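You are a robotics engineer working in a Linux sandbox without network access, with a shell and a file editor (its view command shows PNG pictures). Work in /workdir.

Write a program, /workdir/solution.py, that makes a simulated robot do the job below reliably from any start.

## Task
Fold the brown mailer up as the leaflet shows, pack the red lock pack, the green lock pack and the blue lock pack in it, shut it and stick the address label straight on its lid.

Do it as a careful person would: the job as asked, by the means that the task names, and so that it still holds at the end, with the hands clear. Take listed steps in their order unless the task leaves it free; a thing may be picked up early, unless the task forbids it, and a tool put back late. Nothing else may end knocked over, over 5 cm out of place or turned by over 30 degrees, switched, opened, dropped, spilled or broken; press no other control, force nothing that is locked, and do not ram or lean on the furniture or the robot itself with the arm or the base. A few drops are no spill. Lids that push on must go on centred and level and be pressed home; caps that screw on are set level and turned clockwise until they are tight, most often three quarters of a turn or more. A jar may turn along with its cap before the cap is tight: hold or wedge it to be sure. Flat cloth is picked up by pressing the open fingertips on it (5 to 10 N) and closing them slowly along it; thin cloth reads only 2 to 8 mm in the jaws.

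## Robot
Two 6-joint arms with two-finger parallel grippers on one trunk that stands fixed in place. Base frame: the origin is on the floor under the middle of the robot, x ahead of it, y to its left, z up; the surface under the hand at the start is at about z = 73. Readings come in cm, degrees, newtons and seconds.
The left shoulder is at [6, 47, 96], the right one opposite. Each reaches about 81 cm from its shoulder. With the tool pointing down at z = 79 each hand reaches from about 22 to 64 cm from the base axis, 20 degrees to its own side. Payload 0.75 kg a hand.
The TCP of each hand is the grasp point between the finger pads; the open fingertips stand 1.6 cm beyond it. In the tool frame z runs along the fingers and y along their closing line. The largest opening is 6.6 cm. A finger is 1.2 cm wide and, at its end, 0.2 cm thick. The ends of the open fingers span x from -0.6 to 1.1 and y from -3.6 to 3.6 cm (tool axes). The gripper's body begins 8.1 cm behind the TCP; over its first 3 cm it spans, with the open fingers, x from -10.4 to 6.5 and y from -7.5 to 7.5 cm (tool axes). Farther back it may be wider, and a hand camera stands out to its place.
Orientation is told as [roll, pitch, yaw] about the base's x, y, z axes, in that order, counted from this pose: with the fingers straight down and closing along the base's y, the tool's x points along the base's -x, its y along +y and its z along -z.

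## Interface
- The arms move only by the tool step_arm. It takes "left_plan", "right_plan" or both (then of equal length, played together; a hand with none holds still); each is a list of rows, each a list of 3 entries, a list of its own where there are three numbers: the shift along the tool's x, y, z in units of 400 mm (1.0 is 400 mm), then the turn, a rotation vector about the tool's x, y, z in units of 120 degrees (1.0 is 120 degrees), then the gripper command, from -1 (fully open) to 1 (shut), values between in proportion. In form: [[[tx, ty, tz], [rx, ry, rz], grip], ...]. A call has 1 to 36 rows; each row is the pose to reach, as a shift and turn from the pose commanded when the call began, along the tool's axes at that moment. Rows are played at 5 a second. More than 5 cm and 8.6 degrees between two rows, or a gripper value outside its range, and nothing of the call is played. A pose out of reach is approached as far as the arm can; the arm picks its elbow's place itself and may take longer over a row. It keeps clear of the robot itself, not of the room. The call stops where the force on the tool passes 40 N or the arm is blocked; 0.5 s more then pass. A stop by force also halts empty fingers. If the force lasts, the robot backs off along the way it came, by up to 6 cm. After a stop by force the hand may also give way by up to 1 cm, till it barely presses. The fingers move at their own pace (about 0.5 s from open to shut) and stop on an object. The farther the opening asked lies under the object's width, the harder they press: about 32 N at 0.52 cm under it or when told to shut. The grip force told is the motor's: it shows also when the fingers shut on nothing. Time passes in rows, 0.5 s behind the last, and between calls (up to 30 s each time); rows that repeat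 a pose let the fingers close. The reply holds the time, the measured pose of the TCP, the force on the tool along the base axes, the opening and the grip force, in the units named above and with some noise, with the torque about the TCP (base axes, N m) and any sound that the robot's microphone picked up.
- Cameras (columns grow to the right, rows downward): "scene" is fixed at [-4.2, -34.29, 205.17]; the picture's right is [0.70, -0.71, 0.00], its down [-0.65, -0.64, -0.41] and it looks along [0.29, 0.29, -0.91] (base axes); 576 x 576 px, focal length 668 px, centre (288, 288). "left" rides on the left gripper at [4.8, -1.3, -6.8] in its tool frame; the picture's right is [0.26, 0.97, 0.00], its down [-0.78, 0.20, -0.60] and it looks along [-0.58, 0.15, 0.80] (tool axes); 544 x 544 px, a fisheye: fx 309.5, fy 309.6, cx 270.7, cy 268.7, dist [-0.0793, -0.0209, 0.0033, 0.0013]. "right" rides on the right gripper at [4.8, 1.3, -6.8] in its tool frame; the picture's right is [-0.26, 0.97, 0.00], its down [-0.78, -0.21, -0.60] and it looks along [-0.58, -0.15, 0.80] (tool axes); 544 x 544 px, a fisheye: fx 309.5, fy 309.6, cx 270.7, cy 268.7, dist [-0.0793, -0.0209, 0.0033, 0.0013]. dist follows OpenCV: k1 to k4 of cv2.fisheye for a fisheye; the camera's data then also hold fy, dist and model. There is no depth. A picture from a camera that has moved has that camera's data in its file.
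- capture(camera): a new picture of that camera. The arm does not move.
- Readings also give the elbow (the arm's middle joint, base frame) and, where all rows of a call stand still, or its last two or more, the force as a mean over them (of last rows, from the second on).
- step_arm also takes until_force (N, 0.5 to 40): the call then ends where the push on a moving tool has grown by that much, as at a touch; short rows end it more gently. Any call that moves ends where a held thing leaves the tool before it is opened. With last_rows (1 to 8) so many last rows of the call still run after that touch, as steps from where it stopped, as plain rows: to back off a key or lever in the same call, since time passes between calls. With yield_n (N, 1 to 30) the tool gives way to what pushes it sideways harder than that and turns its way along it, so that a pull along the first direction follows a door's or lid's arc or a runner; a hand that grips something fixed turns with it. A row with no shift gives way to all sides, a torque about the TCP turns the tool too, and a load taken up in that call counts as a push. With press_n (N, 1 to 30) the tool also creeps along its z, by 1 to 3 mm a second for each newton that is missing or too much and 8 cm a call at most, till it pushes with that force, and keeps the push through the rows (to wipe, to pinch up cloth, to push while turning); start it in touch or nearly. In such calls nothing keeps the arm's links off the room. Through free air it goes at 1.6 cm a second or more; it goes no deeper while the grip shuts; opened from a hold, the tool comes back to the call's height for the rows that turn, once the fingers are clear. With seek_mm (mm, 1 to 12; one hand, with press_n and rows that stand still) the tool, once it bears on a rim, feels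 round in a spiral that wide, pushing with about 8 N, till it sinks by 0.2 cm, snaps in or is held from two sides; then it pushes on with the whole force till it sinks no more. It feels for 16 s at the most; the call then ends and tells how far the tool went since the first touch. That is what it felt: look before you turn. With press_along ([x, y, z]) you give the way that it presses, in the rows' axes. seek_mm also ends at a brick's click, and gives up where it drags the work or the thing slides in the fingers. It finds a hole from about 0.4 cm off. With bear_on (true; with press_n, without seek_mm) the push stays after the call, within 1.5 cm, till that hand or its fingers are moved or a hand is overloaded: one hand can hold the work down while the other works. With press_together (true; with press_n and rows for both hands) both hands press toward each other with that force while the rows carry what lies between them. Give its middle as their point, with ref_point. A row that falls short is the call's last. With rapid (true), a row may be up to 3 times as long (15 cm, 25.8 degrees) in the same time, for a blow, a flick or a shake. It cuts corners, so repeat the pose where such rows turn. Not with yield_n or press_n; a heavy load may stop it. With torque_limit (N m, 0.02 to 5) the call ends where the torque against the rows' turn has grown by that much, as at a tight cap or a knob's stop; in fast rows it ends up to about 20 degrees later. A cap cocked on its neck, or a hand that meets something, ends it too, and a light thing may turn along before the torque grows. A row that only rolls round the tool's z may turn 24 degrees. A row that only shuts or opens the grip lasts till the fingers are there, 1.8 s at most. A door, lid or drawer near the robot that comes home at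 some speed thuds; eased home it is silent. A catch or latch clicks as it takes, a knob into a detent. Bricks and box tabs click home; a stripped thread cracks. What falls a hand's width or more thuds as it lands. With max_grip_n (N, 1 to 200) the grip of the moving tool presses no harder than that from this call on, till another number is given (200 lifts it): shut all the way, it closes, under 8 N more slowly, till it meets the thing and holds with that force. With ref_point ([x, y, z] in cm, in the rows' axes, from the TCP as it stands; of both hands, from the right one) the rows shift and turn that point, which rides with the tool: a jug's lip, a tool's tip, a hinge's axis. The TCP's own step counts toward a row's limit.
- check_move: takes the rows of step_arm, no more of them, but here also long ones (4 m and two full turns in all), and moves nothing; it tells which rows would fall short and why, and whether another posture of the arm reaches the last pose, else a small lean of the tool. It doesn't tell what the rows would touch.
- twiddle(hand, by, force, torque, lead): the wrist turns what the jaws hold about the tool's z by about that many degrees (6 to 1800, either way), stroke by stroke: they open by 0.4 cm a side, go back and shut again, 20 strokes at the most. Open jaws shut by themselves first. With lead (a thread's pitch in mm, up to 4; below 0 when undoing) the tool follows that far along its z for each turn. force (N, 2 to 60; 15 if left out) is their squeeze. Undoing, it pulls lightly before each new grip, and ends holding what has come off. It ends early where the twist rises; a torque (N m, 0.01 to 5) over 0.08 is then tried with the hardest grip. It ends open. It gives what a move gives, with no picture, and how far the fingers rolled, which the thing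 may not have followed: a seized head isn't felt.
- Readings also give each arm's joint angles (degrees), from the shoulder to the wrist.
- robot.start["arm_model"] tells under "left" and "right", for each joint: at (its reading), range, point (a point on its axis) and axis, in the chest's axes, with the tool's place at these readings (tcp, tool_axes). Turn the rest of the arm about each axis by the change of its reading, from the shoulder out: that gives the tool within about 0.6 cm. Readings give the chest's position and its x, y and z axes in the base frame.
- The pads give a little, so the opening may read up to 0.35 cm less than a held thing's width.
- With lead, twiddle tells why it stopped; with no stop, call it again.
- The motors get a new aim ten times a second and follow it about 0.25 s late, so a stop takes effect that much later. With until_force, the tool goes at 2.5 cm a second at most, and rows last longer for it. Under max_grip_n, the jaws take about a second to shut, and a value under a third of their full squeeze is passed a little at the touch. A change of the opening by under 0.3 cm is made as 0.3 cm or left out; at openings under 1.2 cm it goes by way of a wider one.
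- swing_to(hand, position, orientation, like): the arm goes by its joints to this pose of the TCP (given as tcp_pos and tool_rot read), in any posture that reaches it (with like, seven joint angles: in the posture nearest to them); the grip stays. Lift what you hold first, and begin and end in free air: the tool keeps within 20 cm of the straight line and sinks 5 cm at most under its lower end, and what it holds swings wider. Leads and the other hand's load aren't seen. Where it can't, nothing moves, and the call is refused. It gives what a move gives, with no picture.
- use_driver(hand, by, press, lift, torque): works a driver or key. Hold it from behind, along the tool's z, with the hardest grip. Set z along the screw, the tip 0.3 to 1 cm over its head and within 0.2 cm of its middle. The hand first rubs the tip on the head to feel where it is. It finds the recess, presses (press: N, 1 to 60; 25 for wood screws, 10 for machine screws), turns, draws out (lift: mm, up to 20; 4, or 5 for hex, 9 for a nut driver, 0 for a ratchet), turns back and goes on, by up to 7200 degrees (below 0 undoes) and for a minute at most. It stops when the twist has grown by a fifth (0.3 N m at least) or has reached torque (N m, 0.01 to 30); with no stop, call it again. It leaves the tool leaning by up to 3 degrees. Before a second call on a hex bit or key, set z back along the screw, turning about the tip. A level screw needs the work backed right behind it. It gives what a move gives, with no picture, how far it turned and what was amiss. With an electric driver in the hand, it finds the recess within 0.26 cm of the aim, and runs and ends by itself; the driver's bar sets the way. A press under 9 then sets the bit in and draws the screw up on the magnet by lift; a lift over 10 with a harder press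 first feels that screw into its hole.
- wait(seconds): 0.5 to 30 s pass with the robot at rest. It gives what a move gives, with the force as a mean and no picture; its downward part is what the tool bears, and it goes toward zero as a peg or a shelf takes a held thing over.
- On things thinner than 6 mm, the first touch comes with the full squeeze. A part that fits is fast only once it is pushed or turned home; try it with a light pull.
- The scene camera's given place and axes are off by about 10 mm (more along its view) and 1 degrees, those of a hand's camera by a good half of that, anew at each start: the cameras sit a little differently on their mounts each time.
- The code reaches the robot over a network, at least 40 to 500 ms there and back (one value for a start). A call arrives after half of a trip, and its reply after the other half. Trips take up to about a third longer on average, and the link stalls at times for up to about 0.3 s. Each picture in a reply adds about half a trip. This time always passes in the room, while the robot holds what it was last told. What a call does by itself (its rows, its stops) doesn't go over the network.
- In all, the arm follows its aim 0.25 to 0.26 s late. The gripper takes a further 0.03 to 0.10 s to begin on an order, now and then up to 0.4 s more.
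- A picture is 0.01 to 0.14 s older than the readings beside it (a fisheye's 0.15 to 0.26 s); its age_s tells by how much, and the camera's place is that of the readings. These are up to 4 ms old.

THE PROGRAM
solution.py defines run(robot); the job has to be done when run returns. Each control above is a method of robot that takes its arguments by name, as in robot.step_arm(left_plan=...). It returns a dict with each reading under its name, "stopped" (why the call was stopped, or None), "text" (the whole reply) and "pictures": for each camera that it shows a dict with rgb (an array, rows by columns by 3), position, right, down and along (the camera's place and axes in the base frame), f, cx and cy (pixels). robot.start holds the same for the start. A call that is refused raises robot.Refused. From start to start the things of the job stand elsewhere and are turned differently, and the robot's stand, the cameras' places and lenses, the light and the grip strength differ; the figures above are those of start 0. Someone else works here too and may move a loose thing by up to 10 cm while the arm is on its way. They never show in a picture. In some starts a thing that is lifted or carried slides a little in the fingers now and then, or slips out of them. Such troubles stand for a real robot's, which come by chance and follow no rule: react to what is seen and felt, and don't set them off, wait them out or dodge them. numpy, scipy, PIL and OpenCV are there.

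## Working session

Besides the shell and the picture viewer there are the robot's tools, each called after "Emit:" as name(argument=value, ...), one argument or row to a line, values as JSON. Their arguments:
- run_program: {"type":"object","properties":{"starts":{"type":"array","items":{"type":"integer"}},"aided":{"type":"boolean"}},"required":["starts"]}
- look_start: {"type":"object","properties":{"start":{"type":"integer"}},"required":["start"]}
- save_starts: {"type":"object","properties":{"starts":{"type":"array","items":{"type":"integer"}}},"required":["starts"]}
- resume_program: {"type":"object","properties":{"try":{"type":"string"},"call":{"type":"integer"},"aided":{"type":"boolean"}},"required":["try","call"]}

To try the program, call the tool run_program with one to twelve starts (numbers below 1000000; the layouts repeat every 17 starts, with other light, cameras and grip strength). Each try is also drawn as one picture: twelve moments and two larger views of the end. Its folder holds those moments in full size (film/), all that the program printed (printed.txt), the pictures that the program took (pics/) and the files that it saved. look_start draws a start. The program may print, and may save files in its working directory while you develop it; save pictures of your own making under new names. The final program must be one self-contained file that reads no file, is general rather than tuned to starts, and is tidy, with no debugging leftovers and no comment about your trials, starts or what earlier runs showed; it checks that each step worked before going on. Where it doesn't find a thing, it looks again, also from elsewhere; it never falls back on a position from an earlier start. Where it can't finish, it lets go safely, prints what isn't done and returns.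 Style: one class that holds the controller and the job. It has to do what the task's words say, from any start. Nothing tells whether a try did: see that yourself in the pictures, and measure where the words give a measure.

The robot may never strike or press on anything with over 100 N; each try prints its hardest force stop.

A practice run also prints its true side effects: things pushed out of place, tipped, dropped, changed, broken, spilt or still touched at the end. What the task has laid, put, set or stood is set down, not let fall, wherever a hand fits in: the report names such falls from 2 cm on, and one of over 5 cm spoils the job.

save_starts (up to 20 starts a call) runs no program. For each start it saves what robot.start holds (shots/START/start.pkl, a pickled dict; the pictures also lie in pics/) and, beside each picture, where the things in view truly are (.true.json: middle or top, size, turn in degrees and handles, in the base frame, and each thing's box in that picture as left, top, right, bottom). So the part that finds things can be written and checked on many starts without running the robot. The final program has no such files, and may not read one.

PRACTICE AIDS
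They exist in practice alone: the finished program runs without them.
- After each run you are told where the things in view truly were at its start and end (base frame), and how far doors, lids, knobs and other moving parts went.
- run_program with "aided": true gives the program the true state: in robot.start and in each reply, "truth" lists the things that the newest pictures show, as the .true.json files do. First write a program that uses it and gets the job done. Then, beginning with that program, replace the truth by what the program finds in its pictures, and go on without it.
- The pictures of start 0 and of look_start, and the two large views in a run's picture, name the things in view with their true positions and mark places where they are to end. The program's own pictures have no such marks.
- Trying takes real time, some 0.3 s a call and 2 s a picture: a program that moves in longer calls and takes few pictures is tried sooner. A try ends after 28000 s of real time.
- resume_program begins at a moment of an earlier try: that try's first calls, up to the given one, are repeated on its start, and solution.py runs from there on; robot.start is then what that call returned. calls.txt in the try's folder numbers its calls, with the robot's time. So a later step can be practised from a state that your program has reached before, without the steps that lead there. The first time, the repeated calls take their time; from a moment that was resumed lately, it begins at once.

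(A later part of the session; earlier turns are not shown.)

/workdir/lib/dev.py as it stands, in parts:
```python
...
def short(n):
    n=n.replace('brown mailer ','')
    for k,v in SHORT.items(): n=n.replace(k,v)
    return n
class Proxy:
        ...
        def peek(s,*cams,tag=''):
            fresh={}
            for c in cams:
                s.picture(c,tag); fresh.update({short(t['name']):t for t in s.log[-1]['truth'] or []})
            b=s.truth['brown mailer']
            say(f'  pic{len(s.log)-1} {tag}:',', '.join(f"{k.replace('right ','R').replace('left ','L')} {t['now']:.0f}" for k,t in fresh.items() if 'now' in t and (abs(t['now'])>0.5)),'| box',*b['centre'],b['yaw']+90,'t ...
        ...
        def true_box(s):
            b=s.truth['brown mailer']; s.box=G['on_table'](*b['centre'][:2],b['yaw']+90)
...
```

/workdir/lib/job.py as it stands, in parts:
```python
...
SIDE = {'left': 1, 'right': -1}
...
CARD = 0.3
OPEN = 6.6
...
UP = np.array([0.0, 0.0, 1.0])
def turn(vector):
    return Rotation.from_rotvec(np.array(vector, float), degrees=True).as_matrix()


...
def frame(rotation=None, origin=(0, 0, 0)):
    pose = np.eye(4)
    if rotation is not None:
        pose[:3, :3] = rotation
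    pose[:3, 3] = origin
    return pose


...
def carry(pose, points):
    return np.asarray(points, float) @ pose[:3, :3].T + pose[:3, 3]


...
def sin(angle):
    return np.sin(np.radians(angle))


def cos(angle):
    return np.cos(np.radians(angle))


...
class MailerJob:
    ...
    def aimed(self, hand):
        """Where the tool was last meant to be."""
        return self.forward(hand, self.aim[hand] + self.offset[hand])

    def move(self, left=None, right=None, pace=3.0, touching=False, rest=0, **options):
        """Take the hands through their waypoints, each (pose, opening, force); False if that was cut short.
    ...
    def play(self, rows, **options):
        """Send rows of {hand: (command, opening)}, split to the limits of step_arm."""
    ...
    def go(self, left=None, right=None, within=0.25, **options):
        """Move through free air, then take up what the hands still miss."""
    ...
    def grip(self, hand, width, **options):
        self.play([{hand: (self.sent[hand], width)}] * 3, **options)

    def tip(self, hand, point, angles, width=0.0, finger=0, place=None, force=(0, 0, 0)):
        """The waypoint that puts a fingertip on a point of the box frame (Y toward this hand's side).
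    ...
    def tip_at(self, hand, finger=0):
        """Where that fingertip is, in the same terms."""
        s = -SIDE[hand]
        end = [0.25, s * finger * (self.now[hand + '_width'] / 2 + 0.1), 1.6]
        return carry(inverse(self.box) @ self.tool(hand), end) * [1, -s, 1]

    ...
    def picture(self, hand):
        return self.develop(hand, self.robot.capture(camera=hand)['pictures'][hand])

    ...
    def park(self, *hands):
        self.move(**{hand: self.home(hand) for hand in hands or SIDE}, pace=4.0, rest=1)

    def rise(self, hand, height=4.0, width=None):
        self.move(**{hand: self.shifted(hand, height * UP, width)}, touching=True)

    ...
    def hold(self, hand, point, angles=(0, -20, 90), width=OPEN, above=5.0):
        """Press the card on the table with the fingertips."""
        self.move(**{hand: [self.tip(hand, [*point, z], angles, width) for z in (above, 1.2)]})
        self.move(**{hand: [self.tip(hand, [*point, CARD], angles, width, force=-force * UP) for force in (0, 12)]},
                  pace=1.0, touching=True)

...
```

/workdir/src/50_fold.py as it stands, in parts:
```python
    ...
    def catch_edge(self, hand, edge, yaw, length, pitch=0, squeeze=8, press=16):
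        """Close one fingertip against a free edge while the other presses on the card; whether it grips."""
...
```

```bash
cd /workdir && cat src/30_hands.py src/40_packs.py src/50_fold.py; cat lib/dev.py mk.sh o.sh exp/common.py exp/e15.py
```

```text
    # ------------------------------------------------------------------ common moves

    def home(self, hand):
        return self.tip(hand, [31, 25, 21], [0, 10, 0], OPEN, place=FLOOR)

    def park(self, *hands):
        self.move(**{hand: self.home(hand) for hand in hands or SIDE}, pace=4.0, rest=1)

    def rise(self, hand, height=4.0, width=None):
        self.move(**{hand: self.shifted(hand, height * UP, width)}, touching=True)

    def strain(self, hand, pose):
        """How far a pose lies out of the arm's reach or too near the platform, in cm."""
        start, joints = self.home(hand)[0], np.array([45, 15, 85, 0, 80, 45.0])
        for share in (0, 0.5, 1):
            joints = self.solve(hand, between(start, pose, share), joints)
        distance, angle = apart(self.forward(hand, joints), pose)
        x, _, z = carry(pose, np.concatenate(self.hand_blocks(OPEN))).T
        return distance + angle / 5 + max(0, np.minimum(20.3 - x, 86 - z).max()) + max(0, 22 - joints[2]) / 10

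    def look(self, hands=SIDE, loose=None, span=4, views=None):
        """Follow the box and its loose creases in new pictures; gives the matched edges."""
        views = views or [self.picture(hand) for hand in hands]
        start = self.search(views, self.fold, self.box, span, range(-2 * span, 2 * span + 1, 4), 1.0) if span else self.box
        self.box, self.fold, _, edges = self.track(views, start, self.fold, loose)
        return edges

    def hold(self, hand, point, angles=(0, -20, 90), width=OPEN, above=5.0):
        """Press the card on the table with the fingertips."""
        self.move(**{hand: [self.tip(hand, [*point, z], angles, width) for z in (above, 1.2)]})
        self.move(**{hand: [self.tip(hand, [*point, CARD], angles, width, force=-force * UP) for force in (0, 12)]},
                  pace=1.0, touching=True)

    def drag(self, goal, spots):
        """Slide the flat blank to a place under one fingertip of each hand."""
        start, ways = self.box, {}
        self.move(**{hand: [self.tip(hand, [*spots[hand], z], [0, 0, 0]) for z in (6, 1.2)] for hand in SIDE})
        for hand in SIDE:
            poses = [self.tip(hand, [*spots[hand], CARD], [0, 0, 0], place=between(start, goal, share))[0]
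                     for share in (0, 0, 0, 0.33, 0.67, 1)]
            along = unit(poses[-1][:3, 3] - poses[0][:3, 3])
            ways[hand] = [(pose, 0.0, force) for pose, force in zip(poses, [0 * UP, -6 * UP] + [3 * along - 6 * UP] * 4)]
        self.move(**ways, pace=1.2, touching=True)
        self.box = goal
        self.move(**{hand: [self.shifted(hand, z * UP) for z in (0.5, 6)] for hand in SIDE}, touching=True)

    # ------------------------------------------------------------------ handling the packs

    def pack_grasp(self, pack, yaw, pitch, height=0.0, width=OPEN):
        return self.tip('left', [0, 0, 0.7 + height], [0, pitch, yaw], width, place=pack)

    def choose_grasp(self, pack, goals):
        """The grasp (yaw, pitch) and the first of the goals that the left hand reaches with it."""
        def cost(place, yaw, pitch):
            pose = self.pack_grasp(place, yaw, pitch)[0]
            x, y, z = carry(pose, np.concatenate(self.hand_blocks(OPEN))).T
            leaflet = np.minimum(x - 60 - 0.3 * (z - TABLE), min(27, place[1, 3]) - y).max()
            return self.strain('left', pose) + 0.3 * max(0, leaflet)

        grasps = [(yaw, pitch) for pitch in (0, 12, -12, 25, -25, 35, -35) for yaw in (0, 180)]
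        costs = {grasp: cost(pack, *grasp) + abs(grasp[1]) / 200 for grasp in grasps}
        options = []
        for goal in goals:
            for grasp in sorted(grasps, key=costs.get)[:6]:
                options.append((costs[grasp] + cost(goal, *grasp), grasp, goal))
                if options[-1][0] < 0.3:
                    return options[-1][1:]
        return min(options, key=lambda option: option[0])[1:]

    def pick(self, colour, goals):
        """Take up a pack so that it can be set on one of the goals; gives the grasp and that goal."""
        for _ in range(3):
            grasp, goal = self.choose_grasp(self.packs[colour], goals)
            before = self.packs[colour]
            self.move(left=self.pack_grasp(before, *grasp, 8), pace=4.0, rest=2)
            sight = self.see_pack(self.picture('left'), colour, before[2, 3] - TABLE)
            if sight is None:
                self.find_packs([colour])
                continue
            pack = sight[0] if sight[0][:3, 0] @ before[:3, 0] > 0 else sight[0] @ frame(turn([0, 0, 180]))
            self.packs[colour] = pack
            if np.max(np.divide(apart(pack, before), [2, 15])) > 1:
                continue
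            self.go(left=self.pack_grasp(pack, *grasp, 2.2))
            self.move(left=self.pack_grasp(pack, *grasp), pace=1.5)
            self.grip('left', 3.5)
            held = abs(self.now['left_width'] - PACK[1]) < 0.6
            if held and self.move(left=self.pack_grasp(pack, *grasp, 3, 3.5), touching=True):
                return grasp, goal
            self.grip('left', OPEN)
            self.rise('left', 6)
        raise Failed(f'the {colour} pack could not be picked up')

    def set_down(self, colour, grasp, goal, width=OPEN):
        """Lower the held pack on its goal and let go."""
        done = (self.go(left=self.pack_grasp(goal, *grasp, 2.6, 3.5))
                and self.move(left=self.pack_grasp(goal, *grasp, -0.1, 3.5), pace=1.0, touching=True))
        self.grip('left', width)
        self.packs[colour] = goal
        self.rise('left', 7)
        return done

    def find_packs(self, colours=COLOURS):
        """Look over the table with the left hand till these packs have been seen."""
        missing = list(colours)
        for point, angles in (([38, 20, 20], [0, 10, 0]), ([50, 18, 18], [0, 15, 0]), ([30, 24, 16], [0, 0, 0]),
                              ([44, 24, 20], [0, -10, 70]), ([36, 4, 24], [10, 10, 0])):
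            self.move(left=self.tip('left', point, angles, OPEN, place=FLOOR), pace=4.0, rest=2)
            seen = self.see_packs([self.picture('left')], missing)
            missing = [colour for colour in missing if colour not in seen]
            if not missing:
                return
        raise Failed(f'the {missing[0]} pack was not found')

    def clearance(self, place, zones, colour):
        """The gap between a pack at this place and the zones, and that between its grasp and the other packs."""
        rim = carry(place, [[x, y, 0] for x in np.linspace(-3.6, 3.6, 5) for y in (-2.4, 0, 2.4)])
        wide = np.r_[rim, carry(place, [[x, y, 0] for x in (-1.2, 1.2) for y in (-4.0, 4.0)])]
        others = [carry(pack, corners(PACK + [0, 1.5, 0])) for name, pack in self.packs.items() if name != colour]
        return (min(outside(zone, rim).min() for zone in zones),
                min(outside(other, wide).min() for other in others))

    def parking_spots(self, colour, zones):
        """Places for a pack outside the zones, the farthest into the table's far left corner first."""
        spots = []
        for yaw in (0, 90):
            depth = PACK[yaw // 90] / 2
            for x in np.arange(59.5 - depth, 24, -1.0):
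                for y in np.arange(self.leftmost, -5, -1.0):
                    spot = on_table(x, y, yaw)
                    if min(self.clearance(spot, zones, colour)) > 0.2:
                        spots.append(spot)
        spots.sort(key=lambda spot: -spot[1, 3] - 0.5 * spot[0, 3])
        piles = [frame(None, PACK[2] * UP) @ pack for name, pack in self.packs.items()
                 if name != colour and self.clearance(pack, zones, name)[0] > -0.5 and not self.covered(name)]
        return [spot @ frame(turn([0, 0, yaw])) for spot in spots[:8] or piles for yaw in (0, 180)]

    def covered(self, colour):
        """Whether another pack lies on this one."""
        gaps = [pack[:3, 3] - self.packs[colour][:3, 3] for pack in self.packs.values()]
        return any(gap[2] > 1 and np.hypot(*gap[:2]) < 5 for gap in gaps)

    def make_room(self, zones):
        """Carry the packs that lie in these zones to free places."""
        for _ in range(8):
            crowding = [colour for colour in COLOURS if self.clearance(self.packs[colour], zones, colour)[0] < -0.5]
            if not crowding:
                return
            colour = max(crowding, key=lambda name: self.packs[name][0, 3])
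            spots = self.parking_spots(colour, zones)
            if not spots:
                raise Failed(f'there is no room to put the {colour} pack aside')
            if not self.set_down(colour, *self.pick(colour, spots)):
                self.find_packs([colour])
        raise Failed('the packs could not be put aside')

    @staticmethod
    def work_zones(line):
        """What the blank and the hands sweep while it is folded with its middle on this y."""
        return [np.array([[x, y] for x in xs for y in (-40, line + reach)])
                for xs, reach in (((10, 48.5), 23.5), ((37, 45), 26), ((39, 49), 29.5), ((10, 55.5), 9))]

    # ------------------------------------------------------------------ folding

    def on_panel(self, name, angle=None):
        """The frame in which the flat blank's coordinates hold for a panel, with its crease at this angle."""
        fold = self.fold if angle is None else {**self.fold, name: angle}
        return self.panel_poses(self.box, fold)[NAMES.index(name)]

    def catch_edge(self, hand, edge, yaw, length, pitch=0, squeeze=8, press=16):
        """Close one fingertip against a free edge while the other presses on the card; whether it grips."""
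        outward = np.array([sin(yaw), cos(yaw), 0])

        def at(roll, height, press=0.0, push=0.0):
            point = [*edge, height + 0.55 * abs(sin(pitch))] + (0.7 - OPEN / 2) * outward
            return self.tip(hand, point, [roll, pitch, yaw], OPEN, force=-press * UP - push * outward)

        self.go(**{hand: [at(0, 5), at(0, 1.4)]})
        self.move(**{hand: [at(0, CARD), at(0, CARD, 10)]}, pace=0.7, touching=True)
        card = self.tip_at(hand, 1)[2]
        self.move(**{hand: at(5, CARD, 10)}, touching=True)
        roll = np.clip(np.degrees((card - self.tip_at(hand, -1)[2] - 0.06) / (OPEN + 0.2) / cos(pitch)), -1, 4)
        pose, _, force = at(roll, CARD / 2, press, 3)
        self.move(**{hand: (pose, OPEN, force)}, touching=True)
        self.grip(hand, length - 1.8, max_grip_n=squeeze)
        return self.now[hand + '_width'] > length - 1.3

    def roll_up(self, hand, pivot, axis, angle):
        """Roll the hand, and the edge that it has caught, about a crease; whether the edge is still held."""
        pose, width, force = self.aimed(hand), self.width[hand], self.force[hand]
        pivot, axis = carry(self.box, np.multiply(pivot, [1, SIDE[hand], 1])), self.box[:3, :3] @ axis

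        def at(angle, width, force):
            rotation = turn(angle * axis)
            return frame(rotation, pivot - rotation @ pivot) @ pose, width, force

        way = [at(a, width, force) for a in (1, 2, 3.5, 6, *np.linspace(10, angle, int(angle / 6)))]
        self.move(**{hand: way}, touching=True, rest=2)
        self.release = [at(angle, OPEN, force / 3), at(angle, OPEN, 0 * force)]
        return self.now[hand + '_width'] > width + 0.4

    def fork(self, angle, point, width=OPEN, box=None):
        """The left hand's waypoint with its lower fingertip on a point of the back wall's plane."""
        box = self.box if box is None else box
        spot = carry(self.panel_poses(box, {**self.fold, 'back': angle})[NAMES.index('back')], point)
        rotation = box[:3, :3] @ turn([-58, 0, 0]) @ turn([0, 0, -0.75 * angle]) @ DOWN
        return frame(rotation, spot - rotation @ [0.25, width / 2 + 0.1, 1.6]), width, np.zeros(3)
"""Practice harness: logging, truth, resuming."""
import pickle, glob, copy, builtins, time, traceback, numpy as np
from scipy.spatial.transform import Rotation
np.set_printoptions(precision=2,suppress=True,linewidth=200)
def say(*a):
    with open('out.txt','a') as f: builtins.print(*a,file=f)
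SKIP=('watch','wanted','truth','trace','robot','now','panel_map','rim_panel','rim_point','rim_along','log','marks')
SHORT={'front wall':'front','back wall':'back','tuck flap':'tuck','lid wing':'wing','outer wall':'outer','wall top':'top','inner wall':'inner'}
def short(n):
    n=n.replace('brown mailer ','')
    for k,v in SHORT.items(): n=n.replace(k,v)
    return n
class Proxy:
    def __init__(s,r): s.r=r; s.start=r.start; s.Refused=r.Refused; s.calls=0; s.last=None; s.job=None
    def __getattr__(s,k):
        f=getattr(s.r,k)
        def g(**kw):
            o=f(**kw); s.calls+=1; s.last=o
            if 'clock' in o: s.reading=o
            for t in o.get('truth') or []: s.job.truth[short(t['name'])]=t
            if k!='capture':
                extra=[l[:170] for l in o['text'].split('\n') if l.strip() and not l.startswith(('clock','left_','right_','chest','left joints','right joints','stops so'))]
                if extra and k!='check_move': say(f'   !{s.calls} [{o.get("clock")}]',*extra)
            return o
        return g
def harness(Job,G):
    class Dev(Job):
        def __init__(s,robot):
            p=Proxy(robot); p.job=s; s.truth={}; s.log=[]; s.trace=[]; s.marks=[]; s.stage=None; s.verbose=False; s.wanted=[]; s.watch=None
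            if robot.start.get('clock',0)>0:
                s.robot=p; s.now=robot.start; s.prepare_blank(); key=s.key(); best=None
                for f in sorted(glob.glob('/workdir/runs/*/marks.pkl')):
                    for k,calls,st in pickle.load(open(f,'rb')):
                        d=np.abs(k-key).max()
                        if best is None or d<=best[0]+1e-9: best=(d,calls,st,f)
                s.force={h:np.zeros(3) for h in G['SIDE']}; s.bend={h:np.zeros(6) for h in G['SIDE']}; s.__dict__.update(best[2]); p.calls=best[1]; say('resumed',round(best[0],2),best[3][14:-10],s.stage)
            else: super().__init__(p)
            for t in robot.start.get('truth') or []: s.truth[short(t['name'])]=t
        def play(s,rows,**kw):
            if s.verbose:
                cmd={}
                for h in rows[0]:
                    q=s.joints(h); cmd[h]=[]
                    for r in rows: q=s.solve(h,r[h][0],q); cmd[h].append(q)
            ok=super().play(rows,**kw)
            s.check(rows)
            if s.watch: s.watch()
            if s.verbose: s.trace.append(dict(ok=ok,cmd=cmd,q={h:s.joints(h) for h in cmd},aim=dict(s.aim),sag=dict(s.sag),slack=dict(s.slack),F={h:s.now[h+'_contact_force']+s.now[h+'_torque'] for h in cmd}))
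            return ok
        def lead(s,hand,pose,force):
            c=super().lead(hand,pose,force); s.wanted.append((hand,pose,G['apart'](s.aimed(hand),pose))); return c
        def check(s,rows):
            worst={}; n=len(rows[0])
            for i,(h,p,(d,a)) in enumerate(s.wanted):
                w=rows[min(i//n,len(rows)-1)][h][1]; B=s.hand_blocks(w); P=G['carry'](p,np.concatenate(B)); body=P[np.concatenate(B)[:,2]<0]
                for k,v in (('reach',d+a/5-0.15),('table',73.5-body[:,2].min()),('platform',np.minimum(19.5-P[:,0],85.2-P[:,2]).max()),('leaflet',np.minimum(P[:,0]-60.5-0.3*(P[:,2]-73),20-P[:,1]).max())):
                    if v>0: worst[h[0]+' '+k]=round(float(max(v,worst.get(h[0]+' '+k,0))),1)
            if worst: say(f'   ?{s.robot.calls}',worst)
            s.wanted=[]
        def key(s): return np.r_[s.now['clock'],s.now['left_tcp_pos'],s.now['right_tcp_pos'],s.now['left_tool_rot'],s.now['right_tool_rot']]
        def mark(s,name):
            if 'clock' not in (s.robot.last or {'clock':0}): s.now=s.robot.wait(seconds=0.5)
            s.stage=name; say(f'== {name} @{s.robot.calls} t={s.now["clock"]}')
            s.marks.append((s.key(),s.robot.calls,copy.deepcopy({k:v for k,v in s.__dict__.items() if k not in SKIP})))
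            pickle.dump(s.marks,open('marks.pkl','wb'))
        def picture(s,hand,tag=''):
            o=s.robot.capture(camera=hand); shot=o['pictures'][hand]
            s.log.append(dict(cam=hand,tag=tag or s.stage,pic=shot,truth=o.get('truth'),now={k:v for k,v in s.now.items() if k not in('pictures','truth','arm_model','text')},
                state=copy.deepcopy({k:v for k,v in s.__dict__.items() if k not in SKIP})))
            return s.develop(hand,shot) if hand!='scene' else None
        def peek(s,*cams,tag=''):
            fresh={}
            for c in cams:
                s.picture(c,tag); fresh.update({short(t['name']):t for t in s.log[-1]['truth'] or []})
            b=s.truth['brown mailer']
            say(f'  pic{len(s.log)-1} {tag}:',', '.join(f"{k.replace('right ','R').replace('left ','L')} {t['now']:.0f}" for k,t in fresh.items() if 'now' in t and (abs(t['now'])>0.5)),'| box',*b['centre'],b['yaw']+90,'tilt',b['tilt'])
        def look(s,hands=('left','right'),loose=None,span=4,views=None):
            n=len(s.log); e=super().look(hands,loose,span,views); b=s.truth.get('brown mailer'); T={}
            for x in s.log[n:]: T.update({short(t['name']):t.get('now') for t in x['truth'] or []})
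            err=np.r_[s.box[:2,3]-b['centre'][:2],G['heading'](s.box)-b['yaw']-90].round(1) if b and 'brown mailer' in T else ''
            say(f'  look{len(s.log)-1}',s.box[:2,3].round(1),round(G['heading'](s.box),1),'err',err,f"good {e['good'].sum()}/{len(e['good'])}",*[f"{k.replace('right ','R').replace('left ','L')} {s.fold[k]:.0f}/{T.get(k) if T.get(k) is None else round(T[k])}" for k in loose or {}])
            return e
        def true_box(s):
            b=s.truth['brown mailer']; s.box=G['on_table'](*b['centre'][:2],b['yaw']+90)
        def where(s,h,finger=0,tag=''):
            d=s.tool(h)[:3,3]-s.aimed(h)[:3,3]
            say(f'  {tag} {h[0]} tip',s.tip_at(h,finger).round(2),'miss',d.round(2),'F',np.round(s.now[h+'_contact_force']),'w',s.now[h+'_width'])
        def finish(s):
            pickle.dump(s.log,open('log.pkl','wb')); pickle.dump(s.trace,open('trace.pkl','wb')); say(f'end @{s.robot.calls} t={s.now["clock"]}')
    return Dev
def launch(Job,G,robot,script):
    j=harness(Job,G)(robot)
    try: script(j)
    except Exception: say(traceback.format_exc()[-1500:])
    finally: j.finish()
def offline(Job,e):
    """A job object in the state of a logged picture."""
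    j=Job.__new__(Job); j.prepare_blank(); j.__dict__.update(copy.deepcopy(e['state'])); j.now=e['now']; return j
#!/bin/bash
# mk.sh exp.py : build a practice solution from src/ and an experiment script
cd /workdir; cat src/[0-8]*.py > lib/job.py
if [ -n "$1" ]; then { cat lib/job.py; echo; echo "import sys; sys.path.insert(0,'/workdir/lib')"; echo "from dev import launch, say, short"; cat exp/common.py "$1"; echo "def run(robot): launch(MailerJob,globals(),robot,script)"; } > solution.py; python3 -m py_compile solution.py; fi
#!/bin/bash
d=$(ls -d /workdir/runs/* | tail -1); cat $d/out.txt; tail -n 8 $d/printed.txt
def true_line(j):
    l=j.truth['address label']; lab=on_table(*l['centre'][:2],l['yaw']+90)
    return max(-9,carry(lab,corners([12,12,7])+[3.9,0,0])[:,1].max()+24)
def script(j):
  h='left'
  for name,edge,Ln,pitch,sq,hold in (('left wing',(19.8,13.6),5.4,-25,6,1),('left wing',(20.6,13.6),5.4,-25,6,1),('left inner',(0,22.55),6.25,-25,6,0),('left wing',(19.3,13.6),5.4,-10,6,0),('left wing',(19.8,13.6),4.6,-25,9,0)):
    if not hold and j.width['right']<1: j.rise('right',6); j.park('right')
    def w():
        j.picture(h); t=[t for t in j.log[-1]['truth'] if short(t['name'])==name]
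        return f"[{j.tip_at(h,-1)[1]:.2f} {j.tip_at(h,-1)[2]:.2f} w{j.now[h+'_width']} g{j.now[h+'_grasp_force']} z{j.now[h+'_contact_force'][2]:.0f} A{t[0]['now'] if t else None}]"
    j.catch_edge(h,(edge[0],edge[1]-(0.0 if Ln>5 else 0.0)),0,Ln,pitch,sq); say(name,edge,pitch,sq,hold,j.tip_at(h,-1).round(1)); L=[]
    pose,width,force=j.aimed(h),j.width[h],j.force[h]; pivot=carry(j.box,[edge[0],edge[1]-Ln-0.2,0.15]); axis=j.box[:3,0]
    def at(a,w=width,f=1):
        R=turn(a*axis); return frame(R,pivot-R@pivot)@pose,w,force*f
    for a in (0,2,4,7,11):
        j.move(left=at(a),touching=True); L.append(w())
        if j.now['left_width']<Ln-0.9: break
    say('    ',*L)
    j.move(left=[at(a,OPEN,0.3),at(a,OPEN,0)],touching=True); j.rise(h,4); j.true_box()
```

```bash
cd /workdir
python3 - <<'E'
import re
s=open('src/50_fold.py').read()
a=s.index("    def roll_up"); b=s.index("    def fork")
new='''    def raise_flap(self, hand, edge, yaw, length, pitch=0, roll=20, angle=None):
        """Catch a flat flap's edge and roll it up, then draw it on to an angle; whether it was still held.

        For the second part the other hand has to hold the card in line with the push.
        """
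        if not self.catch_edge(hand, edge, yaw, length, pitch):
            return False
        start, width, force = self.aimed(hand), self.width[hand], self.force[hand]
        outward = self.box[:3, :3] @ [sin(yaw), SIDE[hand] * cos(yaw), 0]
        pivot, axis = carry(self.box, [edge[0], SIDE[hand] * edge[1], CARD / 2]) - length * outward, np.cross(outward, UP)

        def at(angle, roll, force):
            rotation = turn(roll * axis)
            return frame(rotation, pivot + turn(angle * axis) @ outward * length - rotation @ (pivot + length * outward)) @ start, width, force

        self.move(**{hand: [at(a, a, force) for a in (1, 2, 3.5, 6, *np.linspace(10, roll, int(roll / 6)))]}, touching=True)
        self.at = at
        return self.now[hand + '_width'] > width + 0.4

'''
open('src/50_fold.py','w').write(s[:a]+new+s[b:])
E
cat > exp/e16.py <<'E'
def script(j):
  h='left'
  for name,edge,Ln,pitch,sq in (('left inner',(0,22.55),6.25,0,4),('left wing',(19.8,13.6),5.4,-25,4)):
    if 'wing' in name:
        j.rise('right',6); j.hold('right',(19.8,1),(30,0,0),0)
    def w():
        j.picture(h); t={short(t['name']):t for t in j.log[-1]['truth']}
        return f"[{j.tip_at(h,-1)[1]:.2f} {j.tip_at(h,-1)[2]:.2f} w{j.now[h+'_width']} g{j.now[h+'_grasp_force']} A{t.get(name,{}).get('now')}]"
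    say(name,j.raise_flap(h,edge,0,Ln,pitch),w())
    out=j.box[:3,1]
    for a,r in ((26,20),(34,18),(42,12),(50,6),(60,0),(70,0)):
        j.move(left=j.at(a,r,-4*(cos(a)*out+sin(a)*UP)),touching=True,max_grip_n=sq); say('   ',a,r,w())
    j.grip(h,OPEN,max_grip_n=200); j.rise(h,4); j.peek('left'); j.true_box()
E
./mk.sh exp/e16.py
```

```text
(no output)
```

Emit:
resume_program(
  try="033_start4",
  call=59,
  aided=true,
)

```text
start 4: the program crashed; ended at 160 s after 49 calls; force stops 0; side effects: order box lid is still touched; picture: runs/036_start4/film.png
truly, at the start (base frame, cm): brown mailer middle [28.7, -3.6, 73.1], turned -103.0 degrees; red lock pack middle [26.3, 26.7, 74.0], turned -96.0 degrees; brown mailer inside top [29.1, -3.6, 73.3], turned -103.0 degrees; green lock pack middle [37.5, 25.1, 74.0], turned 89.0 degrees; blue lock pack middle [45.9, 14.7, 74.0], turned -88.0 degrees; address label middle [49.5, -35.0, 80.5], turned -111.0 degrees; brown mailer left inner wall middle [33.1, 15.4, 73.1], turned to 0.0 degrees (shut 90.0, open 0.0); brown mailer left wall top middle [32.3, 12.0, 73.1], turned to 0.0 degrees (shut 90.0, open 0.0); brown mailer left back ear middle [40.0, 5.7, 73.1], turned to 0.0 degrees (shut 90.0, open 0.0); brown mailer left outer wall middle [31.5, 8.6, 73.1], turned to -0.0 degrees (shut 90.0, open 0.0); brown mailer right back ear middle [34.7, -16.9, 73.1], turned to 0.0 degrees (shut 90.0, open 0.0); brown mailer left lid wing middle [48.6, 2.6, 73.1], turned to 0.0 degrees (shut 90.0, open 0.0); brown mailer right outer wall middle [25.8, -15.7, 73.1], turned to -0.0 degrees (shut 90.0, open 0.0); brown mailer right wall top middle [25.0, -19.1, 73.1], turned to 0.0 degrees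 (shut 90.0, open 0.0); brown mailer back wall middle [37.5, -5.6, 73.1], turned to -0.0 degrees (shut 90.0, open 0.0); brown mailer right inner wall middle [24.3, -22.5, 73.1], turned to 0.0 degrees (shut 90.0, open 0.0)
truly, at the end (base frame, cm): brown mailer middle [27.8, -3.7, 73.2], turned -97.0 degrees; red lock pack middle [26.3, 26.7, 74.0], turned -96.0 degrees; green lock pack middle [49.3, 28.6, 74.0], turned -90.0 degrees; blue lock pack middle [56.5, 28.6, 74.0], turned 0.0 degrees; address label middle [49.5, -35.0, 80.5], turned -111.0 degrees; brown mailer lid middle [45.5, -6.0, 73.1], turned to 0.0 degrees (shut 90.0, open 0.0); brown mailer tuck flap middle [54.0, -7.1, 73.2], turned to 0.3 degrees (shut 90.0, open 0.0); brown mailer right lid wing middle [44.2, -16.4, 73.1], turned to 0.1 degrees (shut 90.0, open 0.0); brown mailer back wall middle [36.7, -4.8, 73.1], turned to -0.0 degrees (shut 90.0, open 0.0); brown mailer left lid wing middle [47.0, 4.4, 73.4], turned to 6.4 degrees (shut 90.0, open 0.0); brown mailer right back ear middle [35.1, -16.3, 73.2], turned to 0.0 degrees (shut 90.0, open 0.0); brown mailer left back ear middle [38.1, 6.7, 73.2], turned to 0.2 degrees (shut 90.0, open 0.0); mailer leaflet middle [69.8, -3.8, 86.9], turned -91.0 degrees; brown mailer right outer wall middle [26.1, -16.1, 73.2], turned to 0.0 degrees (shut 90.0, open 0.0); brown mailer left outer wall middle [29.4, 8.7, 73.2], turned to 0.0 degrees (shut 90.0, open 0.0); brown mailer left wall top middle [29.8, 12.2, 73.2], turned to -0.2 degrees (shut 90.0, open 0.0)
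truly, parts that move: brown mailer left inner wall turns from 90 (shut) to 0 (open) degrees: 0 at the start, 0 to 0.5 on the way, 0.2 at the end; brown mailer left wall top turns from 90 (shut) to 0 (open) degrees: 0 at the start, -0.4 to 0 on the way, -0.2 at the end; brown mailer left back ear turns from 90 (shut) to 0 (open) degrees: 0 at the start, 0 to 0.2 on the way, 0.2 at the end; brown mailer left outer wall turns from 90 (shut) to 0 (open) degrees: -0 at the start, -0 to 0.1 on the way, 0 at the end; brown mailer right back ear turns from 90 (shut) to 0 (open) degrees: 0 at the start, 0 to 0 on the way, 0 at the end; brown mailer left lid wing turns from 90 (shut) to 0 (open) degrees: 0 at the start, 0 to 22.8 on the way, 6.4 at the end; brown mailer right outer wall turns from 90 (shut) to 0 (open) degrees: -0 at the start, -0 to -0 on the way, 0 at the end; brown mailer right wall top turns from 90 (shut) to 0 (open) degrees: 0 at the start, 0 to 0 on the way, -0 at the end
Traceback (most recent call last):
  File "solution.py", line 925, in run
    def run(robot): launch(MailerJob,globals(),robot,script)
                    ~~~~~~^^^^^^^^^^^^^^^^^^^^^^^^^^^^^^^^^^
  File "/workdir/lib/dev.py", line 95, in launch
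    finally: j.finish()
             ~~~~~~~~^^
  File "/workdir/lib/dev.py", line 89, in finish
    pickle.dump(s.log,open('log.pkl','wb')); pickle.dump(s.trace,open('trace.pkl','wb')); say(f'end @{s.robot.calls} t={s.now["clock"]}')
    ~~~~~~~~~~~^^^^^^^^^^^^^^^^^^^^^^^^^^^^
AttributeError: Can't get local object 'MailerJob.raise_flap.<locals>.at'
```

```bash
cd /workdir && ./o.sh
```

```text
resumed 0.02 033_start4 held
left inner False [21.53 1.52 w4.32 g0.2 A0.2]
    26 20 [20.87 2.74 w4.35 g0.0 A0.2]
    34 18 [20.51 3.37 w4.35 g0.0 A0.2]
    42 12 [20.27 4.13 w4.35 g0.0 A0.2]
    50 6 [19.73 4.76 w4.35 g0.0 A0.2]
    60 0 [19.04 5.37 w4.35 g0.0 A0.2]
    70 0 [18.11 5.76 w4.35 g0.0 A0.2]
  pic7 :  | box 27.7 -3.7 73.1 -7.0 tilt 0
left wing True [13.40 2.13 w5.85 g9.4 A22.8]
    26 20 [10.81 3.15 w4.25 g0.1 A6.4]
    34 18 [10.76 2.74 w3.64 g0.0 A6.4]
    42 12 [10.56 3.50 w3.64 g0.0 A6.4]
    50 6 [10.22 4.03 w3.64 g0.1 A6.4]
    60 0 [9.72 4.46 w3.64 g0.0 A6.4]
    70 0 [9.07 4.72 w3.64 g0.1 A6.4]
  pic15 : Lwing 6 | box 27.8 -3.7 73.2 -7.0 tilt 0
                    ~~~~~~^^^^^^^^^^^^^^^^^^^^^^^^^^^^^^^^^^
  File "/workdir/lib/dev.py", line 95, in launch
    finally: j.finish()
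             ~~~~~~~~^^
  File "/workdir/lib/dev.py", line 89, in finish
    pickle.dump(s.log,open('log.pkl','wb')); pickle.dump(s.trace,open('trace.pkl','wb')); say(f'end @{s.robot.calls} t={s.now["clock"]}')
    ~~~~~~~~~~~^^^^^^^^^^^^^^^^^^^^^^^^^^^^
AttributeError: Can't get local object 'MailerJob.raise_flap.<locals>.at'
```

```bash
cd /workdir && sed -i "s/^SKIP=('watch',/SKIP=('at','watch',/" lib/dev.py && sed -n 58,72p runs/036_start4/calls.txt | cut -c1-260; cat runs/031_start4/out.txt | head -30; cat runs/035_start4/out.txt
```

```text
58 91.9 s step_arm
59 93.6 s step_arm
60 96.2 s step_arm
61 97.2 s step_arm
62 98.2 s step_arm
63 100.0 s step_arm
64 101.0 s step_arm
65 102.2 s step_arm
66 108.4 s step_arm
67 111.1 s step_arm
68 111.3 s capture
69 113.1 s step_arm
70 113.4 s capture
71 114.5 s step_arm
72 114.8 s capture
resumed 0.03 022_start4 room
5 (0, 22.55) True
  E [ 0.   22.45 -0.09] T [-0.02 16.78  0.02] F [-1.5, 4.1, 16.9] w 5.47 7.2
True
  E [ 0.05 22.4   0.99] T [ 0.02 16.79  0.14] F [-4.8, 7.9, 15.3] w 5.47 6.6
  pic0 : Linner 10 | box 27.6 -3.7 73.2 -7.0 tilt 0
  look2 [27.9 -4. ] -7.1 err [ 0.3  0.2 -0.1] good 137/139
5 (18.4, 13.6) True
  E [18.13 13.67 -0.02] T [18.15  7.63  0.09] F [-4.8, 7.8, 17.1] w 5.85 7.3
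True
  E [18.13 13.56  1.05] T [18.13  7.62  0.13] F [-6.5, 12.5, 19.7] w 5.81 6.1
  pic3 : Lwing 11 | box 27.7 -4.5 73.2 -7.0 tilt 0
  look5 [28.  -4.5] -7.4 err [ 0.3  0.2 -0.4] good 138/140
5 (12.05, 10.5) True
  E [12.35 10.67 -0.09] T [6.35 8.5  0.15] F [0.9, -2.6, 21.2] w 6.19 6.6
False
  E [10.8  10.35  0.79] T [6.3  8.74 0.18] F [3.5, 4.7, 1.0] w 4.62 0.0
  pic6 :  | box 27.9 -4.6 73.2 -9.0 tilt 0
  look8 [27.9 -4.2] -9.9 err [0.2 0.2 0.1] good 142/144
8 (0, 22.55) True
  E [ 0.06 22.32 -0.08] T [ 0.03 16.68  0.02] F [-2.6, 7.0, 15.4] w 5.44 8.3
True
  E [ 0.07 22.26  0.93] T [ 0.04 16.68  0.13] F [-1.4, 6.9, 15.3] w 5.44 8.6
  pic9 : Linner 9 | box 27.6 -4.5 73.2 -10.0 tilt 0
  look11 [27.8 -4.7] -10.3 err [ 0.2  0.2 -0.3] good 149/151
8 (18.4, 13.6) True
  E [18.1  13.81 -0.03] T [18.13  7.8   0.08] F [-3.4, 8.2, 18.3] w 5.81 8.5
True
  E [18.15 13.65  1.01] T [18.18  7.71  0.08] F [-8.0, 14.4, 20.3] w 5.81 7.4
  pic12 : Lwing 11 | box 27.6 -5.1 73.2 -10.0 tilt 0
resumed 0.02 033_start4 held
left wing (19.8, 13.6) -25 6 1 [19.5 13.7 -0. ]
     [13.74 -0.02 w5.98 g8.3 z20 A0.2] [13.74 0.19 w5.98 g8.2 z20 A2.4] [13.73 0.39 w5.98 g7.3 z19 A4.5] [13.67 0.73 w5.98 g7.5 z20 A8.2] [13.59 1.17 w5.95 g6.1 z21 A12.5]
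left wing (20.6, 13.6) -25 6 1 [20.2 14.2  0. ]
     [14.18 0.04 w6.39 g7.6 z18 A0.7] [14.16 0.18 w6.39 g7.0 z18 A2.3] [14.13 0.43 w6.36 g7.1 z19 A4.6] [14.07 0.78 w6.36 g6.8 z20 A8.3] [13.85 1.26 w6.32 g6.3 z23 A13.8]
   ?97 {'l platform': 0.1}
   ?98 {'l platform': 0.1}
   ?99 {'l platform': 0.1}
   ?100 {'l platform': 0.1}
   ?101 {'l platform': 0.0}
   ?102 {'l platform': 0.1}
left inner (0, 22.55) -25 6 0 [-0.2 22.7  0.1]
   ?104 {'l platform': 0.1}
   ?106 {'l platform': 0.1}
   ?108 {'l platform': 0.2}
   ?110 {'l platform': 0.2}
   ?112 {'l platform': 0.3}
     [22.70 0.15 w5.95 g3.7 z17 A0.4] [22.70 0.32 w5.95 g4.1 z14 A2.2] [22.70 0.58 w5.95 g4.1 z15 A4.1] [22.61 0.89 w5.95 g6.5 z17 A7.0] [22.55 1.33 w5.92 g6.3 z17 A10.5]
   ?114 {'l platform': 0.3}
   ?115 {'l platform': 0.3}
left wing (19.3, 13.6) -10 6 0 [19.1 13.8 -0.2]
   ?130 {'l reach': 0.4}
     [13.81 -0.20 w6.02 g5.5 z15 A0.4] [13.81 -0.01 w6.02 g5.0 z15 A2.3] [13.78 0.25 w5.98 g4.5 z17 A4.8] [13.69 0.56 w5.98 g4.5 z17 A8.0] [13.67 0.87 w5.98 g5.0 z12 A10.9]
   ?132 {'l reach': 0.3}
left wing (19.8, 13.6) -25 9 0 [19.5 13.8 -0.1]
     [13.82 -0.07 w6.12 g9.3 z18 A0.1] [13.79 0.12 w6.09 g8.9 z17 A2.1] [13.78 0.32 w6.09 g8.1 z20 A4.2] [13.72 0.64 w6.09 g8.6 z19 A7.6] [13.55 1.12 w6.05 g7.2 z20 A12.7]
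end @150 t=217.5
```

```bash
cd /workdir && cat > exp/e17.py <<'E'
def catch(j,hand,edge,yaw,length,pitch,gap,slide,squeeze=8,press=16):
    outward = np.array([sin(yaw), cos(yaw), 0])
    def at(roll, height, press=0.0, push=0.0, gap=gap):
        # E finger placed directly
        point = [*edge, height + 0.55 * abs(sin(pitch))] + (gap - OPEN / 2) * outward
        return j.tip(hand, point, [roll, pitch, yaw], OPEN, force=-press * UP - push * outward)
    j.go(**{hand: [at(0, 4), at(0, 1.4)]})
    j.move(**{hand: [at(0, CARD), at(0, CARD, 10)]}, pace=0.7, touching=True)
    card = j.tip_at(hand, 1)[2]
    j.move(**{hand: at(5, CARD, 10)}, touching=True)
    e0=j.tip_at(hand,-1)
    roll = np.clip(np.degrees((card - e0[2] - 0.06) / (OPEN + 0.2) / cos(pitch)), -1, 4)
    if slide:
        j.move(**{hand: [at(5, CARD, 10, 7),at(5, CARD, 10, 7, gap-slide)]}, pace=0.4, touching=True)
    e1=j.tip_at(hand,-1)
    j.move(**{hand: at(roll, CARD / 2, press, 3, gap-slide)}, touching=True)
    e2=j.tip_at(hand,-1); t2=j.tip_at(hand,1)
    j.play([{hand:(j.sent[hand],length-1.8)}],max_grip_n=squeeze)
    return f"roll {roll:.1f} E {e0[1]:.2f} {e1[1]:.2f} {e2[1]:.2f} z {e0[2]:.2f} {e2[2]:.2f} T {card:.2f} {t2[2]:.2f} ->E {j.tip_at(hand,-1)[1]:.2f} {j.tip_at(hand,-1)[2]:.2f} w{j.now[hand+'_width']} g{j.now[hand+'_grasp_force']}"
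def script(j):
  h='left'; name='left inner'; edge=(0,22.55); Ln=6.25
  for hold,gap,slide,sq in ((1,0.7,0,8),(1,0.3,0,8),(1,0.7,0.9,8),(1,0.7,0.9,5),(0,0.7,0,8),(0,1.1,0,8),(0,0.7,0.9,8),(0,0.7,0.9,5)):
    if not hold and j.width['right']<1: j.rise('right',6); j.park('right')
    s=catch(j,h,edge,0,Ln,0,gap,slide,sq)
    pose,width,force=j.aimed(h),j.width[h],j.force[h]; pivot=carry(j.box,[0,16.3-(0.4 if slide else 0),0.15]); axis=j.box[:3,0]
    def at(a,w=width,f=1):
        R=turn(a*axis); return frame(R,pivot-R@pivot)@pose,w,force*f
    j.move(left=[at(a) for a in (1,2,3.5,6,10)],touching=True)
    j.picture(h); t={short(t['name']):t for t in j.log[-1]['truth']}
    say(hold,gap,slide,sq,s,'=> w',j.now['left_width'],j.now['left_grasp_force'],[t.get(k,{}).get('now') for k in ('left inner','left top','left outer')])
    j.move(left=[at(10,OPEN,0.3),at(10,OPEN,0)],touching=True); j.rise(h,4); j.peek('left','right'); j.true_box()
E
./mk.sh exp/e17.py
```

```text
(no output)
```

Emit:
resume_program(
  try="033_start4",
  call=59,
  aided=true,
)

```text
start 4: the program ran to its end; ended at 245 s after 98 calls; force stops 0; side effects: none; picture: runs/037_start4/film.png
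truly, at the start (base frame, cm): brown mailer middle [28.7, -3.6, 73.1], turned -103.0 degrees; red lock pack middle [26.3, 26.7, 74.0], turned -96.0 degrees; brown mailer inside top [29.1, -3.6, 73.3], turned -103.0 degrees; green lock pack middle [37.5, 25.1, 74.0], turned 89.0 degrees; blue lock pack middle [45.9, 14.7, 74.0], turned -88.0 degrees; address label middle [49.5, -35.0, 80.5], turned -111.0 degrees; brown mailer left inner wall middle [33.1, 15.4, 73.1], turned to 0.0 degrees (shut 90.0, open 0.0); brown mailer left wall top middle [32.3, 12.0, 73.1], turned to 0.0 degrees (shut 90.0, open 0.0); brown mailer left back ear middle [40.0, 5.7, 73.1], turned to 0.0 degrees (shut 90.0, open 0.0); brown mailer left outer wall middle [31.5, 8.6, 73.1], turned to -0.0 degrees (shut 90.0, open 0.0); brown mailer right back ear middle [34.7, -16.9, 73.1], turned to 0.0 degrees (shut 90.0, open 0.0); brown mailer left lid wing middle [48.6, 2.6, 73.1], turned to 0.0 degrees (shut 90.0, open 0.0); brown mailer right outer wall middle [25.8, -15.7, 73.1], turned to -0.0 degrees (shut 90.0, open 0.0); brown mailer right wall top middle [25.0, -19.1, 73.1], turned to 0.0 degrees (shut 90.0, open 0.0); brown mailer back wall middle [37.5, -5.6, 73.1], turned to -0.0 degrees (shut 90.0, open 0.0); brown mailer right inner wall middle [24.3, -22.5, 73.1], turned to 0.0 degrees (shut 90.0, open 0.0)
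truly, at the end (base frame, cm): brown mailer middle [27.7, -5.9, 73.2], turned -98.0 degrees; red lock pack middle [26.3, 26.7, 74.0], turned -96.0 degrees; brown mailer inside top [28.1, -6.0, 73.3], turned -98.0 degrees; green lock pack middle [49.3, 28.6, 74.0], turned -90.0 degrees; blue lock pack middle [56.5, 28.6, 74.0], turned 0.0 degrees; address label middle [49.5, -35.0, 80.5], turned -111.0 degrees; brown mailer left inner wall middle [30.4, 13.3, 73.2], turned to 0.0 degrees (shut 90.0, open 0.0); brown mailer left wall top middle [29.9, 9.9, 73.2], turned to 0.2 degrees (shut 90.0, open 0.0); brown mailer left outer wall middle [29.4, 6.5, 73.2], turned to -0.0 degrees (shut 90.0, open 0.0); brown mailer left front ear middle [20.5, 6.8, 73.2], turned to 0.0 degrees (shut 90.0, open 0.0); brown mailer left back ear middle [38.1, 4.3, 73.2], turned to 0.0 degrees (shut 90.0, open 0.0); brown mailer left lid wing middle [47.0, 2.0, 73.2], turned to 0.0 degrees (shut 90.0, open 0.0); brown mailer front wall middle [18.7, -4.6, 73.2], turned to 0.0 degrees (shut 90.0, open 0.0); brown mailer back wall middle [36.6, -7.2, 73.2], turned to -0.0 degrees (shut 90.0, open 0.0); brown mailer right inner wall middle [24.9, -25.1, 73.2], turned to -0.0 degrees (shut 90.0, open 0.0); brown mailer right wall top middle [25.4, -21.7, 73.2], turned to -0.0 degrees (shut 90.0, open 0.0)
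truly, parts that move: brown mailer left inner wall turns from 90 (shut) to 0 (open) degrees: 0 at the start, -0.4 to 9.6 on the way, 0 at the end; brown mailer left wall top turns from 90 (shut) to 0 (open) degrees: 0 at the start, -0.6 to 4.8 on the way, 0.2 at the end; brown mailer left back ear turns from 90 (shut) to 0 (open) degrees: 0 at the start, 0 to 0 on the way, 0 at the end; brown mailer left outer wall turns from 90 (shut) to 0 (open) degrees: -0 at the start, -0.1 to 0.8 on the way, -0 at the end; brown mailer right back ear turns from 90 (shut) to 0 (open) degrees: 0 at the start, 0 to 0 on the way, 0 at the end; brown mailer left lid wing turns from 90 (shut) to 0 (open) degrees: 0 at the start, 0 to 0 on the way, 0 at the end; brown mailer right outer wall turns from 90 (shut) to 0 (open) degrees: -0 at the start, -0 to -0 on the way, 0 at the end; brown mailer right wall top turns from 90 (shut) to 0 (open) degrees: 0 at the start, 0 to 0 on the way, -0 at the end
```

```bash
cd /workdir && ./o.sh
```

```text
resumed 0.02 033_start4 held
1 0.7 0 8 roll 1.2 E 23.51 23.51 23.58 z -0.18 -0.06 T 0.02 0.01 ->E 22.51 -0.07 w5.41 g8.3 => w 5.34 6.3 [7.6, 0.3, -0.1]
  pic2 : Linner 1 | box 27.7 -3.7 73.1 -7.0 tilt 0
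1 0.3 0 8 roll 1.3 E 23.21 23.21 23.18 z -0.20 -0.10 T 0.02 0.02 ->E 22.69 -0.08 w5.98 g6.7 => w 5.98 5.8 [9.6, 0.2, -0.1]
  pic5 :  | box 27.7 -3.7 73.1 -7.0 tilt 0
1 0.7 0.9 8 roll 1.1 E 23.40 22.66 22.70 z -0.17 -0.11 T 0.01 -0.02 ->E 22.69 -0.07 w6.6 g8.5 => w 6.56 8.2 [7.4, 4.2, -0.1]
  pic8 :  | box 27.7 -3.7 73.1 -7.0 tilt 0
1 0.7 0.9 5 roll 1.3 E 23.29 22.70 22.71 z -0.19 -0.14 T 0.03 -0.02 ->E 22.67 -0.11 w6.56 g6.9 => w 6.56 6.0 [7.1, 4.0, -0.1]
  pic11 :  | box 27.8 -3.7 73.1 -8.0 tilt 0
0 0.7 0 8 roll 1.2 E 23.41 23.41 23.33 z -0.18 -0.12 T 0.03 0.02 ->E 22.63 -0.11 w5.81 g9.0 => w 5.78 8.2 [9.5, -0.0, -0.1]
  pic14 :  | box 27.8 -3.9 73.2 -8.0 tilt 0
0 1.1 0 8 roll 1.2 E 23.90 23.90 23.72 z -0.18 -0.13 T 0.02 0.00 ->E 22.53 -0.11 w5.24 g8.8 => w 5.24 8.9 [9.2, 0.2, -0.1]
  pic17 :  | box 27.8 -4.1 73.2 -8.0 tilt 0
0 0.7 0.9 8 roll 1.1 E 23.63 21.89 21.85 z -0.19 -0.12 T 0.00 0.00 ->E 21.78 -0.14 w6.53 g8.7 => w 6.49 7.9 [8.5, 2.9, -0.1]
  pic20 : Ltop 1 | box 27.7 -5.1 73.2 -8.0 tilt 0
0 0.7 0.9 5 roll 0.9 E 23.47 22.09 22.03 z -0.18 -0.12 T -0.00 -0.01 ->E 21.85 -0.10 w6.53 g7.1 => w 6.49 6.0 [8.0, 3.2, -0.1]
  pic23 :  | box 27.7 -5.9 73.2 -8.0 tilt 0
end @157 t=244.1
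```

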